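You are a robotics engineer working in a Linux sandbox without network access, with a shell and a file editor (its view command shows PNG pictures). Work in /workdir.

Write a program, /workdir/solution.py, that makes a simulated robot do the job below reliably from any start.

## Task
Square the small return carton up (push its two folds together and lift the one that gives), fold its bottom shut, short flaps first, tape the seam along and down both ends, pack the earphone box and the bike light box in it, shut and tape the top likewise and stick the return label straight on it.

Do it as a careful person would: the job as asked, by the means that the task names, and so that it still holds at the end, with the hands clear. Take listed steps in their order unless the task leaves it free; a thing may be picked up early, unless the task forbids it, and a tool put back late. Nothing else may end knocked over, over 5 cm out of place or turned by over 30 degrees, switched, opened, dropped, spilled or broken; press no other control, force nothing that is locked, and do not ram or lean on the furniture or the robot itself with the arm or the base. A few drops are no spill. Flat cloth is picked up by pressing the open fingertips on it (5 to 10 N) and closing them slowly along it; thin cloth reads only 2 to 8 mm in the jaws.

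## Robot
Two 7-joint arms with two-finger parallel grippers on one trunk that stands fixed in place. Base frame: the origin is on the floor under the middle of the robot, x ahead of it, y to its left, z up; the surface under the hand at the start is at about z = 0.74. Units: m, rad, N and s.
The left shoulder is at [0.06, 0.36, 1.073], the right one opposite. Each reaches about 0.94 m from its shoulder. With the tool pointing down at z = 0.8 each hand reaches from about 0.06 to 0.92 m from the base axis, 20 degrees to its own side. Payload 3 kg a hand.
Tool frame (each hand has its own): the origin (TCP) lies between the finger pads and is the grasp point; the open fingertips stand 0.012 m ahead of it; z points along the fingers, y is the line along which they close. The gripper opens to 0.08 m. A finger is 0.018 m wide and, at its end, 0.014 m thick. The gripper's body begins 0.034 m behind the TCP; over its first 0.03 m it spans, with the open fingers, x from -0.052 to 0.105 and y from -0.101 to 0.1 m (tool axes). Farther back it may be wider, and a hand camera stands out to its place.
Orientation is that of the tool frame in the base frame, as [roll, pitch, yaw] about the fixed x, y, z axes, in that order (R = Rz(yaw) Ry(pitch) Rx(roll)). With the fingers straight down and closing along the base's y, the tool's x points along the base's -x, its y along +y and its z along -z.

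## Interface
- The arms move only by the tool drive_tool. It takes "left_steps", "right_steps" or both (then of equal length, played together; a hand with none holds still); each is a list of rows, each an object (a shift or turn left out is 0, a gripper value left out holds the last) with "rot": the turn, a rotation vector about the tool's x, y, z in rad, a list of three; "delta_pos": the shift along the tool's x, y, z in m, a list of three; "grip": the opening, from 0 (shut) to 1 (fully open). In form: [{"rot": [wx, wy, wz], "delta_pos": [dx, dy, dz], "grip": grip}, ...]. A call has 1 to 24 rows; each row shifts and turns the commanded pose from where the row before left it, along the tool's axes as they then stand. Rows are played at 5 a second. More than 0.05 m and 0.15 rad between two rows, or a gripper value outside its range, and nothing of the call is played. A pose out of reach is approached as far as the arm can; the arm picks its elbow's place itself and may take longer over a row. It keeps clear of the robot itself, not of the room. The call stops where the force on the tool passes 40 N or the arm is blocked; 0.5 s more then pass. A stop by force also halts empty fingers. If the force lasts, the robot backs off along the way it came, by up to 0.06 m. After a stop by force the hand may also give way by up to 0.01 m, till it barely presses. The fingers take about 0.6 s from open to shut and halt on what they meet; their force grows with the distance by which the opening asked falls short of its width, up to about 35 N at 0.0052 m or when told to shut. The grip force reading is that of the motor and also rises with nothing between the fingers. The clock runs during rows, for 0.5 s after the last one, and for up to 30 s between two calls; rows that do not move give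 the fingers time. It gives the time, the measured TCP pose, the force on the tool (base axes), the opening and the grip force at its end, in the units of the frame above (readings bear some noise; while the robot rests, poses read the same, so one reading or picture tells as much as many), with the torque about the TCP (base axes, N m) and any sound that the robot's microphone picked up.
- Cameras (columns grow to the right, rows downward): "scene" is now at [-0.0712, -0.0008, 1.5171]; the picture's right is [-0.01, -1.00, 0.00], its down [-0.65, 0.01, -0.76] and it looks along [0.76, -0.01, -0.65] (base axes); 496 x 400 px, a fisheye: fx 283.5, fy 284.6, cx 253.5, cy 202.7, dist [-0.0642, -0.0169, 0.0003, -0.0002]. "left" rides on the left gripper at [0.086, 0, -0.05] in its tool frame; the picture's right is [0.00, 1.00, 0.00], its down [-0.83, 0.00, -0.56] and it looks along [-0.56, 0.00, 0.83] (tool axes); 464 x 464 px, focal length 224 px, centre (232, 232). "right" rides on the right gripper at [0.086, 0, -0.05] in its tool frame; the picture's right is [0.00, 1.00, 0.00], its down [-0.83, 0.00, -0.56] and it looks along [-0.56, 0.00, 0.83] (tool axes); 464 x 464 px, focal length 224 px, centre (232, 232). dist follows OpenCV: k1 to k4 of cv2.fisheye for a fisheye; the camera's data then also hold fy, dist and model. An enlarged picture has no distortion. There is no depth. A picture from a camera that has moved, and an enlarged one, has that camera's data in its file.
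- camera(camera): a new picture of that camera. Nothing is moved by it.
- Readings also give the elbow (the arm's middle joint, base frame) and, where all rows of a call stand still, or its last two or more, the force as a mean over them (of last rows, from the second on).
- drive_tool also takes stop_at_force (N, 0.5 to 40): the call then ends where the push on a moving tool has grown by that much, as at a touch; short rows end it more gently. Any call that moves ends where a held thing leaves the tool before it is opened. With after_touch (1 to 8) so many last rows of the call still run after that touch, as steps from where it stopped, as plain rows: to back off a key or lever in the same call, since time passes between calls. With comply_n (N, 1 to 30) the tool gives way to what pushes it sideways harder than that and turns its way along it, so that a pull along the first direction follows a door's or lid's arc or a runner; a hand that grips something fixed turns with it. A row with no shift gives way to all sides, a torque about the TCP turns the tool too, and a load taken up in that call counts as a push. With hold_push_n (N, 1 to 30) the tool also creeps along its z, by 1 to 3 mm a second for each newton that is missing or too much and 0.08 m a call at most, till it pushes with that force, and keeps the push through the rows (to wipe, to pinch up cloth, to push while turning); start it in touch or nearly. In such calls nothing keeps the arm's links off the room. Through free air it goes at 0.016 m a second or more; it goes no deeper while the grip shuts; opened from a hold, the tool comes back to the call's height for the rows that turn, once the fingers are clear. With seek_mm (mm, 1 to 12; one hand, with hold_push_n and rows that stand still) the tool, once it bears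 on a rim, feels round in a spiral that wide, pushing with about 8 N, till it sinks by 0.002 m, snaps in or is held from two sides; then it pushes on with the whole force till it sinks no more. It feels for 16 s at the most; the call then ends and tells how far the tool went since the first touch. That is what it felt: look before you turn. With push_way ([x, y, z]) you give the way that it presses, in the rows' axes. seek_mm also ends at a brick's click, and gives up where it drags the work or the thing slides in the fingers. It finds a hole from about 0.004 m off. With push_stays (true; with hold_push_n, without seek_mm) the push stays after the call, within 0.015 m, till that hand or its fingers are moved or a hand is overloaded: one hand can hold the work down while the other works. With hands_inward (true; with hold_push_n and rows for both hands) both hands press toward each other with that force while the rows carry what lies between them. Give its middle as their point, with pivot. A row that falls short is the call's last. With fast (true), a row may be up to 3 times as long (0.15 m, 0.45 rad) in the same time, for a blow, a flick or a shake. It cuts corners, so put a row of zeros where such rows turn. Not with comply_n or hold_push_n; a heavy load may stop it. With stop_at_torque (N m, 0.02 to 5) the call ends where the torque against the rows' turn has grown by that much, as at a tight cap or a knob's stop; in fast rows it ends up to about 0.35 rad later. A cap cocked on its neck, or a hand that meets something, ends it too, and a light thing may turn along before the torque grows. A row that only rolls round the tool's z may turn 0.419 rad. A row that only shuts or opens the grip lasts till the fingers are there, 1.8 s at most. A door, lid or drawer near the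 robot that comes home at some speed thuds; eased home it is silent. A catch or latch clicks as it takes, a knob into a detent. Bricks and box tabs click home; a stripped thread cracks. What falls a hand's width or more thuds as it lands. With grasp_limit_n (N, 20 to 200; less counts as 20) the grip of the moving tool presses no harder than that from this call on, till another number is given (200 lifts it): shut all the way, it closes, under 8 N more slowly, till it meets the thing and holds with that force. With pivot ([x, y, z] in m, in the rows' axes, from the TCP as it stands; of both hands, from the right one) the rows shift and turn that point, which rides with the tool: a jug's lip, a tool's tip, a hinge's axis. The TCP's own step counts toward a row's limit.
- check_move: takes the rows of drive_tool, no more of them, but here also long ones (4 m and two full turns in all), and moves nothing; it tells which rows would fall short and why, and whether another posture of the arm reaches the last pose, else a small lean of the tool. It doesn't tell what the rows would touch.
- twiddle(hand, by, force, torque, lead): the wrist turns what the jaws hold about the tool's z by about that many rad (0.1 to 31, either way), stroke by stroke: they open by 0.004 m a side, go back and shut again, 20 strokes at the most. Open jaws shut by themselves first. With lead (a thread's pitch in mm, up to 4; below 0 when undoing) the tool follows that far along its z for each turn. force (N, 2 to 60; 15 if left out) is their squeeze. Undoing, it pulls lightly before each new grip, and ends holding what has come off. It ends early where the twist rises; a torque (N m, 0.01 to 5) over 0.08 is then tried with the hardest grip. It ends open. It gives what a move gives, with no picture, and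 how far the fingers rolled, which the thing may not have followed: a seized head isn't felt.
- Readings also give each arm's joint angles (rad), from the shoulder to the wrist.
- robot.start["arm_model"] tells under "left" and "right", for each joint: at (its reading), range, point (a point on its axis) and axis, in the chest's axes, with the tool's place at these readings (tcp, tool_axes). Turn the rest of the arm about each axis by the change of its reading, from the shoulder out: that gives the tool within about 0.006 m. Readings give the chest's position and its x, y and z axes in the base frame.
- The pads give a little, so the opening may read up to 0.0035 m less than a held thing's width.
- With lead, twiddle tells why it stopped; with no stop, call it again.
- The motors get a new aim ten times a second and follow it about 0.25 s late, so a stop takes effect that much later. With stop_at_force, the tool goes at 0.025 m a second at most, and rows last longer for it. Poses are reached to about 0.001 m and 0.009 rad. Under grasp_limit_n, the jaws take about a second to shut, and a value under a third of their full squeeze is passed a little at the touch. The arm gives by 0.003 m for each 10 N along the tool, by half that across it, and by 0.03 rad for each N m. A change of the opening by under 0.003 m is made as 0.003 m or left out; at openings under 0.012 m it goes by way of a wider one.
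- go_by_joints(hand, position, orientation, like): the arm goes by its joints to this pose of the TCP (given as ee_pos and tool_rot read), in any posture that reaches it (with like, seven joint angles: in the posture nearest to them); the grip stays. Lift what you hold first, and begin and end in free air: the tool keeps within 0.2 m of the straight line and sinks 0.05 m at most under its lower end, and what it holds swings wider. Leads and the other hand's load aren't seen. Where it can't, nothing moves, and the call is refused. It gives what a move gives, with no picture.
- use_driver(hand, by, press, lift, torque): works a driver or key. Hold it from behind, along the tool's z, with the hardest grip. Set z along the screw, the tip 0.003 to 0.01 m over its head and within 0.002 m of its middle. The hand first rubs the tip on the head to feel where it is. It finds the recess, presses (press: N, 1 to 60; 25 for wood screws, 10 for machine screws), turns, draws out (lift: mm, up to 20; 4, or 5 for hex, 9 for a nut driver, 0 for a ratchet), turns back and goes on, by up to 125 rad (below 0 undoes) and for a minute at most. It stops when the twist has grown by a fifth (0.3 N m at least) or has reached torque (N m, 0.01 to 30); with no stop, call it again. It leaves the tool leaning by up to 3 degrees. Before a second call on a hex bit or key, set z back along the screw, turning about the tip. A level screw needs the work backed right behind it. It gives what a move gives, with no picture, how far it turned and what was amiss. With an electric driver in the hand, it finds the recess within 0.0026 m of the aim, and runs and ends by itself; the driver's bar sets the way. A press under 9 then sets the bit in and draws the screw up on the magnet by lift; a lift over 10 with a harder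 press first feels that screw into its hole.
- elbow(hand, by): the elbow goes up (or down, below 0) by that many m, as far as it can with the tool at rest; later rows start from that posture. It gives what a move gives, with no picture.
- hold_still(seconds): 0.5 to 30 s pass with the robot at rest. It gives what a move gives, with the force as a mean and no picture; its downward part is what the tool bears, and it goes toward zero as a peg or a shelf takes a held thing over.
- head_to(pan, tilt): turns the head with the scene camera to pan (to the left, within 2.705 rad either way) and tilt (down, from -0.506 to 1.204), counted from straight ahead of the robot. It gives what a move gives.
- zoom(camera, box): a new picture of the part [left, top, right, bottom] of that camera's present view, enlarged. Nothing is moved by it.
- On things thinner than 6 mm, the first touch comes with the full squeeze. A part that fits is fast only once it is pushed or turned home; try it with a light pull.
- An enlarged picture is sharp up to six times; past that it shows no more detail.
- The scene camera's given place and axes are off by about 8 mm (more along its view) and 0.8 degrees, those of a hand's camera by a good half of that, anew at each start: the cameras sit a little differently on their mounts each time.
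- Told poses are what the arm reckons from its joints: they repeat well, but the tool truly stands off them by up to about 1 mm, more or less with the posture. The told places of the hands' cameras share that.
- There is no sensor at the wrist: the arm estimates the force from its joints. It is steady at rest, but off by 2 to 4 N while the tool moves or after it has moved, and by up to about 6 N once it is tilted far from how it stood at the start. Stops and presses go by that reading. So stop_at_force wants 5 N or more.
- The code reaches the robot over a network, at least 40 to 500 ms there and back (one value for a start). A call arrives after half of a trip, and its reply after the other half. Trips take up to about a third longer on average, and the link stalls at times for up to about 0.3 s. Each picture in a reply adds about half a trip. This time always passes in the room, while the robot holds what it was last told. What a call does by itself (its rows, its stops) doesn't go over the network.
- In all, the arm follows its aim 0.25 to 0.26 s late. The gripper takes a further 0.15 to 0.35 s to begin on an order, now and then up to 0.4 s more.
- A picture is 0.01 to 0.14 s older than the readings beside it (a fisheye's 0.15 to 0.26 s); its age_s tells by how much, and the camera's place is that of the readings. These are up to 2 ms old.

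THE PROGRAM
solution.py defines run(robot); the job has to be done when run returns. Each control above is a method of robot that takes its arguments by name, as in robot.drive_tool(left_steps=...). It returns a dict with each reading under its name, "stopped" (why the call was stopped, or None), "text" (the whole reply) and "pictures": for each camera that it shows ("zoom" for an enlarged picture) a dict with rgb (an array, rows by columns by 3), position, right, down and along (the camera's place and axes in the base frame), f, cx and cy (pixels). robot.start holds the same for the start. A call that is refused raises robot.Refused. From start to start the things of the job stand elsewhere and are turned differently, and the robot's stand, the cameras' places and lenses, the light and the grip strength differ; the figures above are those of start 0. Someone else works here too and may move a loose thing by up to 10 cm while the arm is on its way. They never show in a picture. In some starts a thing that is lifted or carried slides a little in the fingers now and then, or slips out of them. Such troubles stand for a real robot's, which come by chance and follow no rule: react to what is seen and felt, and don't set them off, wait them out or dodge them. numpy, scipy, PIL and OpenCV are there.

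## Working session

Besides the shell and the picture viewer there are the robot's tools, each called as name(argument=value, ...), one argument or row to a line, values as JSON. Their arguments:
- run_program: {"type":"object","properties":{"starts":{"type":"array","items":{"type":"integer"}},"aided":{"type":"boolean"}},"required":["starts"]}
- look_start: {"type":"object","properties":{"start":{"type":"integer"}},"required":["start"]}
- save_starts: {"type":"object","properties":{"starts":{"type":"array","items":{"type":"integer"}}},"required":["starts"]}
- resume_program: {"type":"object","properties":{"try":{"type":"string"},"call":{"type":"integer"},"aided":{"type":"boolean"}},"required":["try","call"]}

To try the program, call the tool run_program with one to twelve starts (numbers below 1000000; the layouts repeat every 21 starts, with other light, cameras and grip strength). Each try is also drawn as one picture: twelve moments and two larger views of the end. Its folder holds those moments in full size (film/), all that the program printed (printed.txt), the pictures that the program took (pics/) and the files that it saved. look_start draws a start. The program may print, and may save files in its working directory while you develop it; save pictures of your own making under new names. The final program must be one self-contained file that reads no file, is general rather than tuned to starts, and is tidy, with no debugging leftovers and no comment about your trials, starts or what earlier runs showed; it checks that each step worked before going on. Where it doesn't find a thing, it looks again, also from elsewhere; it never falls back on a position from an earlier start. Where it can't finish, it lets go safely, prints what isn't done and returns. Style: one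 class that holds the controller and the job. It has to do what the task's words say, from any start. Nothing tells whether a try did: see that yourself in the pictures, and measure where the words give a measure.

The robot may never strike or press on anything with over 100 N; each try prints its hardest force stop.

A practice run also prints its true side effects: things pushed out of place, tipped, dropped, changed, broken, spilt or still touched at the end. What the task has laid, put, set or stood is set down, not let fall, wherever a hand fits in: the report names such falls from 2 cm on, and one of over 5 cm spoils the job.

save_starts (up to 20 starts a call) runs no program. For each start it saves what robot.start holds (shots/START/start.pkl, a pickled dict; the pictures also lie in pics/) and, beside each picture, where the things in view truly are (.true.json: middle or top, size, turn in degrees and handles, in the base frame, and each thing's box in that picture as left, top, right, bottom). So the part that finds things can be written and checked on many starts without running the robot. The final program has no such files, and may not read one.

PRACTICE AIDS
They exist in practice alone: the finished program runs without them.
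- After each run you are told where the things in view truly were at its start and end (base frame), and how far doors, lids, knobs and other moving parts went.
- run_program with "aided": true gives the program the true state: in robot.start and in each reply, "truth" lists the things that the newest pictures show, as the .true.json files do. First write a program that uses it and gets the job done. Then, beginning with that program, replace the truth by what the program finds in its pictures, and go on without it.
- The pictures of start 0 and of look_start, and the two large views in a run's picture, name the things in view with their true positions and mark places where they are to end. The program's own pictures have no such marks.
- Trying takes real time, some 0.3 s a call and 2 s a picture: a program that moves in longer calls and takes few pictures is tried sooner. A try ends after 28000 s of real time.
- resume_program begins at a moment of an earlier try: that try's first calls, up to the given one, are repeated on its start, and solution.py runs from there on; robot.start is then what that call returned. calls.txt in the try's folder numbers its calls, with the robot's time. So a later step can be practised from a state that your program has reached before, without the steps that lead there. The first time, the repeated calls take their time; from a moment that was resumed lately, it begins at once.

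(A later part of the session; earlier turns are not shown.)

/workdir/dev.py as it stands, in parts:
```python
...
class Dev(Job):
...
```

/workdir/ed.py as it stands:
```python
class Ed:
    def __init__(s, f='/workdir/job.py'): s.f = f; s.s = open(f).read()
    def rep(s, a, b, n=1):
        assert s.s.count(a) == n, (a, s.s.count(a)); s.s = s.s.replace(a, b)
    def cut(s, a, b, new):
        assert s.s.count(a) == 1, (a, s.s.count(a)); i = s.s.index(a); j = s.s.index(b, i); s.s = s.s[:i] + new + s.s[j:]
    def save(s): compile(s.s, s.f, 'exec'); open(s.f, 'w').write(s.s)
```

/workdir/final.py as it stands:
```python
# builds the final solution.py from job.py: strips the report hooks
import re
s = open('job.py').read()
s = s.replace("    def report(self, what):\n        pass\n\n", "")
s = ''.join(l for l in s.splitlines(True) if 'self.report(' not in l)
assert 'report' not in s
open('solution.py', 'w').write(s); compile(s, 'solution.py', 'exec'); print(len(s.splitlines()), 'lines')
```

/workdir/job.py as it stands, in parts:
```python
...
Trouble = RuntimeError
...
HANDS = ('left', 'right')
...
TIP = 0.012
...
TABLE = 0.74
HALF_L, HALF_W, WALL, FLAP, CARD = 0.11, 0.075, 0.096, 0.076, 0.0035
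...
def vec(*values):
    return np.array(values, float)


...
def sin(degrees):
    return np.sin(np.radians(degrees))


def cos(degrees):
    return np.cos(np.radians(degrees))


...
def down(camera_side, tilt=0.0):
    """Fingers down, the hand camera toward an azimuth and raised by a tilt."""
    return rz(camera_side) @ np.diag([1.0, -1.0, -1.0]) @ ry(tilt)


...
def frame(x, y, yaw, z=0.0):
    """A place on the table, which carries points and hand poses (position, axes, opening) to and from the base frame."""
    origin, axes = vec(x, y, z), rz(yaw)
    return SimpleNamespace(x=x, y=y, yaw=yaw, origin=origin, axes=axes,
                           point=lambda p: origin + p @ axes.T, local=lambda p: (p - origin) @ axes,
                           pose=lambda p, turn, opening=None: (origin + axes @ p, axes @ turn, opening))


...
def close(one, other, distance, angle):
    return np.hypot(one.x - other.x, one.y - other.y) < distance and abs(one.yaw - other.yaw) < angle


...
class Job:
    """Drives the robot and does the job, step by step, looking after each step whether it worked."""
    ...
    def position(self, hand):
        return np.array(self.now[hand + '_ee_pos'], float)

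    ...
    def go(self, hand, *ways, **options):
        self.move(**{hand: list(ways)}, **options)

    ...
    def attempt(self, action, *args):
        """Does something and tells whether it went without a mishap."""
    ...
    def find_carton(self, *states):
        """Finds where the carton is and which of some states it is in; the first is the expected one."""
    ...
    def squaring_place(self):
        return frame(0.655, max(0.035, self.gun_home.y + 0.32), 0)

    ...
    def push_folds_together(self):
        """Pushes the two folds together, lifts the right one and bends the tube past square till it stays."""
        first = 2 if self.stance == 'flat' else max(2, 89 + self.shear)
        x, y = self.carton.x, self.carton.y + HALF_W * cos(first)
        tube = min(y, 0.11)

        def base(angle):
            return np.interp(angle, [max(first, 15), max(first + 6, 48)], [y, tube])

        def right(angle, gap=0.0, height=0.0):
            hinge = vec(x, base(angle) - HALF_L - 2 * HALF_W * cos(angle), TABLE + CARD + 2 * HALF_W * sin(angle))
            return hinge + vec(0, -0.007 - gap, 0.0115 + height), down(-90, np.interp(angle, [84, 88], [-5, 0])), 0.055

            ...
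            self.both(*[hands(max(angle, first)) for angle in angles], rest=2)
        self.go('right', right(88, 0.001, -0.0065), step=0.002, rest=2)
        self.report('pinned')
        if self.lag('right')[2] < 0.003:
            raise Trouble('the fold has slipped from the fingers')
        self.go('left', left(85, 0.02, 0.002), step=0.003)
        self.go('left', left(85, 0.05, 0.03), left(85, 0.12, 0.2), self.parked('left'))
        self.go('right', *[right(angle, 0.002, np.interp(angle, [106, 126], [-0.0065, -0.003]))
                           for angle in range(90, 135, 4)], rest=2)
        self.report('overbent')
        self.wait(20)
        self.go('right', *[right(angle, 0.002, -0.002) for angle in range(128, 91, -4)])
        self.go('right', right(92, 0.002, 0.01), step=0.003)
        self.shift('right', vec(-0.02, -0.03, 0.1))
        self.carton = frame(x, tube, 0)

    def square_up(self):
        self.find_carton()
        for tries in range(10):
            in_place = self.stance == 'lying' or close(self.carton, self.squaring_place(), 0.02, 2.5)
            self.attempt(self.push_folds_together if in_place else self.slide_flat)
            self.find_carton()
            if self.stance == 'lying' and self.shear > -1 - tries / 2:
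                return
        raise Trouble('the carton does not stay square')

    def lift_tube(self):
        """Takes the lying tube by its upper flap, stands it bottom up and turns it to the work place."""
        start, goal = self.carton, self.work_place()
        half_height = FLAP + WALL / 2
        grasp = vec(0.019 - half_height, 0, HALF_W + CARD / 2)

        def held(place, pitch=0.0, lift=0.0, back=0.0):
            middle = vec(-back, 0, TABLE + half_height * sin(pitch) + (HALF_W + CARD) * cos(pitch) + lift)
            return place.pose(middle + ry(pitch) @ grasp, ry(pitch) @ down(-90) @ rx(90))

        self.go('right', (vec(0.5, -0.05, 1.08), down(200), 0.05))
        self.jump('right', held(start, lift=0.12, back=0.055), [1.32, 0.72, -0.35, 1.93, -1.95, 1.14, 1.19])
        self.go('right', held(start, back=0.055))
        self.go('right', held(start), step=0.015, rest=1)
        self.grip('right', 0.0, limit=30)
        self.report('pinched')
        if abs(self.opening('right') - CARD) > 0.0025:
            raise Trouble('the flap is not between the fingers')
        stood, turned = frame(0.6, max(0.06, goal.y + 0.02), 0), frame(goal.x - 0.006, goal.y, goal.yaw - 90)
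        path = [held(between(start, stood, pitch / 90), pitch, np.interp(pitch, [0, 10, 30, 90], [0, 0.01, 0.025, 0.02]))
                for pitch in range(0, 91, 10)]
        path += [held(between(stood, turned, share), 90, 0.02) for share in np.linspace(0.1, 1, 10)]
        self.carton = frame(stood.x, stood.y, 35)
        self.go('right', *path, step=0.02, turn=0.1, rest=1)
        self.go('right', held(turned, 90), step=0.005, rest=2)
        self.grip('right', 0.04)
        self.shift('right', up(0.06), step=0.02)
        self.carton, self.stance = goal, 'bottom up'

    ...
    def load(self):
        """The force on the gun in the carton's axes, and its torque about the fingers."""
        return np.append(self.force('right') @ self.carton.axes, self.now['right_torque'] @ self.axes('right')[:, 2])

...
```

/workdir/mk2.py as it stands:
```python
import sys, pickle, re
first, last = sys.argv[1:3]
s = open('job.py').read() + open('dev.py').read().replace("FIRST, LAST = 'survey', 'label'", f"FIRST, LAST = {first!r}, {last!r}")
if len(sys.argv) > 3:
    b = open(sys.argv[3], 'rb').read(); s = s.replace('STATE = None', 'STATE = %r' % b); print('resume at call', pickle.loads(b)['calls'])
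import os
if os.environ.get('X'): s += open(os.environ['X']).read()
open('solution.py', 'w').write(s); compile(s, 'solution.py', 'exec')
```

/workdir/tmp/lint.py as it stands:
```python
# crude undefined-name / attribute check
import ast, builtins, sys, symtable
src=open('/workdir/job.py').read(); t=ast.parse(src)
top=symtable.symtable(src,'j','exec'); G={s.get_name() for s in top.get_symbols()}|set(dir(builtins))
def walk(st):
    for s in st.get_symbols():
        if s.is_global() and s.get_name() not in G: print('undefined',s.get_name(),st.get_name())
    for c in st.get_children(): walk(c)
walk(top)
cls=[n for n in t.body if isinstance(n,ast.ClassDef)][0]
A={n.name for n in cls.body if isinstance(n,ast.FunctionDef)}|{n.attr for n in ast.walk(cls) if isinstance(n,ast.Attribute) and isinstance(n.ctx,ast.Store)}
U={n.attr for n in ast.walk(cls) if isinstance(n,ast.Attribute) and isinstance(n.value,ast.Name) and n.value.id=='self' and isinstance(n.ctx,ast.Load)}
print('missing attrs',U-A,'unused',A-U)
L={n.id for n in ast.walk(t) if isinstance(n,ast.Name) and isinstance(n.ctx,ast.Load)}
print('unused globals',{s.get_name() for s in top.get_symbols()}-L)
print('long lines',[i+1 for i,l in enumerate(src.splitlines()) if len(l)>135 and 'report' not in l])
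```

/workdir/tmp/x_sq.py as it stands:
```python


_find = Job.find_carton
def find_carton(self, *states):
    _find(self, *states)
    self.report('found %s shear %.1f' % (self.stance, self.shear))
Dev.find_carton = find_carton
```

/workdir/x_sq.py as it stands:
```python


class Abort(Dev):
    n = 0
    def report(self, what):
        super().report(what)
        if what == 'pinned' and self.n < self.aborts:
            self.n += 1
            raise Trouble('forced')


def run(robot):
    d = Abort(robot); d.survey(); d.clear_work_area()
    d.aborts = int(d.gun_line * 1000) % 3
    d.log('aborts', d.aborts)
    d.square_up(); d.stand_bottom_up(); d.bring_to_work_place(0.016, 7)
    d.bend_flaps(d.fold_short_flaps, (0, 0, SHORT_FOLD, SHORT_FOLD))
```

```bash
cd /workdir && sed -n 1,46p job.py && python3 - <<'E'
import sys; sys.path.insert(0,'/workdir')
from ed import Ed
e=Ed()
e.rep("""                           for angle in range(90, 135, 4)], rest=2)""","""                           for angle in (*range(90, 127, 4), *np.linspace(127, 134, 10))], rest=2)""")
e.rep("tube = min(y, 0.11)","tube = min(y, TUBE_Y)")
e.cut("    def square_up(self):","    def lift_tube",'''    def push_tube_back(self):
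        """Pushes the open tube away from the row of boxes, at half its height so that the hand clears them."""
        tube, axes = self.carton, down(90, -38)
        goal = TUBE_Y + HALF_W * sin(self.shear)

        def at_wall(y, lift=0.0):
            return vec(tube.x, y + HALF_L, TABLE + HALF_W * cos(self.shear) + lift) - axes @ vec(-0.009, 0, TIP), axes, 0.055

        self.go('left', at_wall(tube.y + 0.03, 0.1), at_wall(tube.y + 0.02))
        self.go('left', at_wall(goal), step=0.006, rest=1)
        self.go('left', at_wall(goal + 0.02), at_wall(goal + 0.04, 0.1), step=0.02)
        self.carton = frame(tube.x, goal, 0)

    def square_up(self):
        self.find_carton()
        for tries in range(10):
            if self.stance == 'flat' and not close(self.carton, self.squaring_place(), 0.02, 2.5):
                self.attempt(self.slide_flat)
            elif self.stance == 'lying' and self.shear > -40 and self.carton.y - HALF_W * sin(self.shear) > TUBE_Y + 0.015:
                self.attempt(self.push_tube_back)
            else:
                self.attempt(self.push_folds_together)
            self.find_carton()
            if self.stance == 'lying' and self.shear > -1 - tries / 2:
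                return
        raise Trouble('the carton does not stay square')

''')
open('tmp/job_edit.py','w').write(e.s)
E
grep -n "def square_up" -A14 job.py
```

```text
"""Squares, folds, tapes, packs and labels the small return carton with two arms."""
import re
from types import SimpleNamespace

import cv2
import numpy as np
from scipy.spatial.transform import Rotation

Trouble = RuntimeError

# The robot. Lengths are in metres, angles in degrees, joint angles in radians.
HANDS = ('left', 'right')
SIDE = {'left': 1, 'right': -1}
HOME = {'left': [-0.13, -0.36, 0.0, 2.25, 0.0, 1.27, -0.13], 'right': [0.33, -0.37, -0.17, 2.25, -0.06, 1.27, 0.18]}
LOOKOUTS = ((0.5, 0.3, 1.16, 180), (0.6, 0.3, 1.12, 140), (0.55, 0.16, 1.2, 180), (0.62, 0.22, 1.1, 215))
SHOULDER = np.array([0.06, 0.36])
TIP = 0.012
CAMERA = np.array([0.086, 0.0, -0.05])

# The carton: its measures, the height of its upper hinges in each stance and the angles at which its flaps rest.
TABLE = 0.74
HALF_L, HALF_W, WALL, FLAP, CARD = 0.11, 0.075, 0.096, 0.076, 0.0035
RIMS = {'flat': TABLE + 0.045, 'lying': TABLE + 0.12, 'bottom up': TABLE + FLAP + WALL, 'upright': TABLE + CARD + WALL}
OPEN, SPREAD, FOLDED, SHUT = (0, 0, 0, 0), (-28, -28, 0, 0), (52, 52, 88, 88), (90, 90, 90, 90)
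SHORT_FOLD = 69
ENDS = {'far end': 1, 'near end': -1}

# The boxes (width, length, height), the tape gun and the label.
BOXES = {'earphone box': (0.054, 0.088, 0.034), 'bike light box': (0.046, 0.115, 0.040)}
PACKING_TILT = 16
GUN_GRIP = np.array([-0.051, -0.017, TABLE + 0.029])
GUN_UPRIGHT = np.array([[0.0, 1, 0], [0, 0, 1], [1, 0, 0]])
GUN_RESTS = {'flat': (0, 0), 'on its back': (0, 184), 'on its rim': (-90, -21), 'on its edge': (90, -7)}
UPTURNED_GRIP = np.array([0.128, -0.017, TABLE + 0.019])
RAISED_HEAD = np.array([0.115, 0.028, TABLE + 0.135])
ROLLER = np.array([-0.191, -0.0345, 0.0])
ROLLER_R, HANDLE_WIDTH, GUN_LEAN, TAIL = 0.011, 0.022, 88, 0.056
LABEL_HALF, LABEL_TAB, LABEL_PITCH, FEEDER = (0.05, 0.033), 0.03, 60, 0.815

# How far each thing's tint stands out from the table's.
CONTRAST = {'carton': 0.118, 'tape': 0.45, 'earphone box': 1.0, 'bike light box': 0.8, 'tape gun': 1.1, 'whole gun': 1.2,
            'label': 0.9}


# -------------------------------------------------------------------- geometry

885:    def square_up(self):
886-        self.find_carton()
887-        for tries in range(10):
888-            in_place = self.stance == 'lying' or close(self.carton, self.squaring_place(), 0.02, 2.5)
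889-            self.attempt(self.push_folds_together if in_place else self.slide_flat)
890-            self.find_carton()
891-            if self.stance == 'lying' and self.shear > -1 - tries / 2:
892-                return
893-        raise Trouble('the carton does not stay square')
894-
895-    def lift_tube(self):
896-        """Takes the lying tube by its upper flap, stands it bottom up and turns it to the work place."""
897-        start, goal = self.carton, self.work_place()
898-        half_height = FLAP + WALL / 2
899-        grasp = vec(0.019 - half_height, 0, HALF_W + CARD / 2)
```

```bash
cd /workdir && cp tmp/job_edit.py job.py && python3 - <<'E'
import sys, pickle; sys.path.insert(0,'/workdir')
from ed import Ed
e=Ed()
e.rep("""ENDS = {'far end': 1, 'near end': -1}
""","""ENDS = {'far end': 1, 'near end': -1}
TUBE_Y = 0.11  # the lying tube is bent past square no farther left than this
""")
e.save()
st=pickle.load(open('runs/096_start901234/after_clear.pkl','rb'))
st.update(stance='lying',carton=(0.653,0.142,0.0,0.0),calls=98)
pickle.dump(st,open('tmp/st.pkl','wb'))
E
cp tmp/x_sq.py tmp/x_sq2.py; cat >> tmp/x_sq2.py <<'E'
_sq = Job.square_up
def square_up(self):
    self.aim = {h: (self.position(h), self.axes(h)) for h in HANDS}
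    _sq(self)
Dev.square_up = square_up
E
X=tmp/x_sq2.py python3 mk2.py square stand tmp/st.pkl
```

```text
resume at call 98
```

resume_program(
  try="095_start901234",
  call=98,
  aided=true,
)

```text
start 901234: the program ran to its end; ended at 304 s after 60 calls; force stops 1, the hardest at 40 N; side effects: none; picture: runs/099_start901234/film.png
truly, at the start (base frame, m): earphone box middle [0.667, 0.403, 0.757], turned 8.0 degrees; small return carton inside top [0.653, 0.105, 0.818], turned -90.0 degrees; bike light box middle [0.888, 0.081, 0.76], turned 125.0 degrees; return label middle [0.738, -0.425, 0.815], turned -90.0 degrees; small return carton left bottom flap middle [0.613, 0.14, 0.748], turned to 0.0 degrees (shut 90.0, open 0.0); small return carton front bottom flap middle [0.609, 0.105, 0.742], turned to 0.0 degrees (shut 90.0, open 0.0); small return carton back bottom flap middle [0.609, -0.045, 0.751], turned to 0.0 degrees (shut 90.0, open 0.0); small return carton left wall middle [0.695, 0.14, 0.748], turned to 2.0 degrees (shut 90.0, open 0.0); small return carton back wall middle [0.695, -0.045, 0.751], turned to 178.0 degrees (shut 90.0, open 0.0); red tape gun middle [0.719, -0.262, 0.769], turned 0.0 degrees; small return carton left top flap middle [0.777, 0.14, 0.748], turned to 0.0 degrees (shut 90.0, open 0.0); small return carton front top flap middle [0.781, 0.105, 0.742], turned to 0.0 degrees (shut 90.0, open 0.0); small return carton back top flap middle [0.781, -0.045, 0.751], turned to 0.0 degrees (shut 90.0, open 0.0); label feeder middle [0.771, -0.425, 0.777], turned -90.0 degrees
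truly, at the end (base frame, m): small return carton middle [0.666, 0.072, 0.864], turned 162.0 degrees; earphone box middle [0.63, 0.447, 0.757], turned 0.0 degrees; small return carton inside top [0.642, -0.001, 0.906], turned 162.0 degrees; bike light box middle [0.759, 0.447, 0.76], turned 180.0 degrees; return label middle [0.738, -0.425, 0.815], turned -90.0 degrees; small return carton back bottom flap middle [0.611, -0.072, 0.95], turned to 0.1 degrees (shut 90.0, open 0.0); small return carton front bottom flap middle [0.666, 0.072, 0.95], turned to 0.0 degrees (shut 90.0, open 0.0); small return carton right bottom flap middle [0.532, 0.035, 0.946], turned to -0.0 degrees (shut 90.0, open 0.0); small return carton back wall middle [0.611, -0.072, 0.864], turned to 93.1 degrees (shut 90.0, open 0.0); small return carton right wall middle [0.532, 0.035, 0.864], turned to 86.9 degrees (shut 90.0, open 0.0); small return carton left bottom flap middle [0.745, -0.035, 0.946], turned to 0.0 degrees (shut 90.0, open 0.0); small return carton left wall middle [0.745, -0.035, 0.864], turned to 86.9 degrees (shut 90.0, open 0.0); small return carton right top flap middle [0.532, 0.035, 0.782], turned to 0.0 degrees (shut 90.0, open 0.0); small return carton back top flap middle [0.611, -0.072, 0.778], turned to 0.1 degrees (shut 90.0, open 0.0); small return carton front top flap middle [0.666, 0.072, 0.778], turned to 0.1 degrees (shut 90.0, open 0.0)
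truly, parts that move: small return carton left bottom flap turns from 90 (shut) to 0 (open) degrees: 0 at the start, 0 to 0 on the way, 0 at the end; small return carton front bottom flap turns from 90 (shut) to 0 (open) degrees: 0 at the start, 0 to 0 on the way, 0 at the end; small return carton back bottom flap turns from 90 (shut) to 0 (open) degrees: 0 at the start, -2.2 to 0.1 on the way, 0.1 at the end; small return carton left wall turns from 90 (shut) to 0 (open) degrees: 2 at the start, 2 to 135 on the way, 86.9 at the end; small return carton back wall turns from 90 (shut) to 0 (open) degrees: 178 at the start, 45 to 178 on the way, 93.1 at the end; small return carton left top flap turns from 90 (shut) to 0 (open) degrees: 0 at the start, 0 to 0 on the way, -0 at the end; small return carton front top flap turns from 90 (shut) to 0 (open) degrees: 0 at the start, 0 to 0.1 on the way, 0.1 at the end; small return carton back top flap turns from 90 (shut) to 0 (open) degrees: 0 at the start, 0 to 0.1 on the way, 0.1 at the end
DONE up to stand
```

```bash
cd /workdir && grep -v "park\|view_carton" runs/099*/log.txt | cut -c1-200
```

```text
===== square call 99 clock 164.1
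[171 #104] match 0.89 -9.4 ('lying', (0, 0, 0, 0)):
[171 #104] found carton: (0.654 0.143 0.3) | lw=79.8 | back wall [0.653, 0.129, 0.893] -0.0
[171 #104] found lying shear -9.4: (0.654 0.143 0.3) | lw=79.8 | back wall [0.653, 0.129, 0.893] -0.0
  > push_tube_back  #104
[188 #112] match 0.96 -29.9 ('lying', (0, 0, 0, 0)):
[188 #112] found carton: (0.653 0.100 0.6) | lw=59.2 | back wall [0.653, 0.06, 0.874] -0.0
[188 #112] found lying shear -29.9: (0.653 0.100 0.6) | lw=59.2 | back wall [0.653, 0.06, 0.874] -0.0
  > push_tube_back  #112
[205 #120] match 0.95 -34.8 ('lying', (0, 0, 0, 0)):
[205 #120] found carton: (0.652 0.072 0.6) | lw=54.3 | back wall [0.652, 0.027, 0.867] -0.0
[205 #120] found lying shear -34.8: (0.652 0.072 0.6) | lw=54.3 | back wall [0.652, 0.027, 0.867] -0.0
  > push_folds_together  #120
[214 #123] squeezed: l e[-0.   2.5  0. ] F[-1.  2.  0.] w54.7 r e[-0.1  0.  -0. ] F[-0.  0.  0.] w54.9
[226 #127] pinned: l e[-0.4  3.   0.6] F[0. 1. 1.] w54.7 r e[0.5 0.1 6.7] F[-1. -0. 11.] w54.9
[237 #130] overbent: r e[ 0.3 -1.   3.7] F[-1. -2.  6.] w54.9
[270 #140] match 0.91 2.5 ('lying', (0, 0, 0, 0)):
[270 #140] found carton: (0.650 0.109 0.8) | lw=92.6 | back wall [0.65, 0.111, 0.895] -0.0
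[270 #140] found lying shear 2.5: (0.650 0.109 0.8) | lw=92.6 | back wall [0.65, 0.111, 0.895] -0.0
elbow (-0.3841, 137)
===== stand call 141 clock 271.9
  > lift_tube  #141
[282 #146] pinched: l e[0.1 0.2 0.1] F[-0.  0.  0.] w79.7 r e[ 0.2  0.3 -0. ] F[-0.  0. -4.] w3.4
[303 #157] match 0.99 3.2 ('bottom up', (0, 0, 0, 0)):
[303 #157] found carton: (0.639 0.001 -17.7) | lw=86.9 | d[-0.6 -0.6] -0.4
[303 #157] found bottom up shear 3.2: (0.639 0.001 -17.7) | lw=86.9 | d[-0.6 -0.6] -0.4
elbow (-0.3832, 154)
END 304.2 2.645953713
```

```bash
cd /workdir && python3 final.py && python3 tmp/lint.py; diff tmp/final_093.py solution.py; cp solution.py tmp/final_100.py; cp job.py tmp/job_100.py
```

```text
1726 lines
missing attrs set() unused {'run', '__init__', 'set_down'}
unused globals {'run'}
long lines []
26a27
> TUBE_Y = 0.11  # the lying tube is bent past square no farther left than this
837c838
<         tube = min(y, 0.11)
---
>         tube = min(y, TUBE_Y)
867c868
<                            for angle in range(90, 135, 4)], rest=2)
---
>                            for angle in (*range(90, 127, 4), *np.linspace(127, 134, 10))], rest=2)
873a875,887
>     def push_tube_back(self):
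>         """Pushes the open tube away from the row of boxes, at half its height so that the hand clears them."""
>         tube, axes = self.carton, down(90, -38)
>         goal = TUBE_Y + HALF_W * sin(self.shear)
> 
>         def at_wall(y, lift=0.0):
>             return vec(tube.x, y + HALF_L, TABLE + HALF_W * cos(self.shear) + lift) - axes @ vec(-0.009, 0, TIP), axes, 0.055
> 
>         self.go('left', at_wall(tube.y + 0.03, 0.1), at_wall(tube.y + 0.02))
>         self.go('left', at_wall(goal), step=0.006, rest=1)
>         self.go('left', at_wall(goal + 0.02), at_wall(goal + 0.04, 0.1), step=0.02)
>         self.carton = frame(tube.x, goal, 0)
> 
877,878c891,896
<             in_place = self.stance == 'lying' or close(self.carton, self.squaring_place(), 0.02, 2.5)
<             self.attempt(self.push_folds_together if in_place else self.slide_flat)
---
>             if self.stance == 'flat' and not close(self.carton, self.squaring_place(), 0.02, 2.5):
>                 self.attempt(self.slide_flat)
>             elif self.stance == 'lying' and self.shear > -40 and self.carton.y - HALF_W * sin(self.shear) > TUBE_Y + 0.015:
>                 self.attempt(self.push_tube_back)
>             else:
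>                 self.attempt(self.push_folds_together)
```

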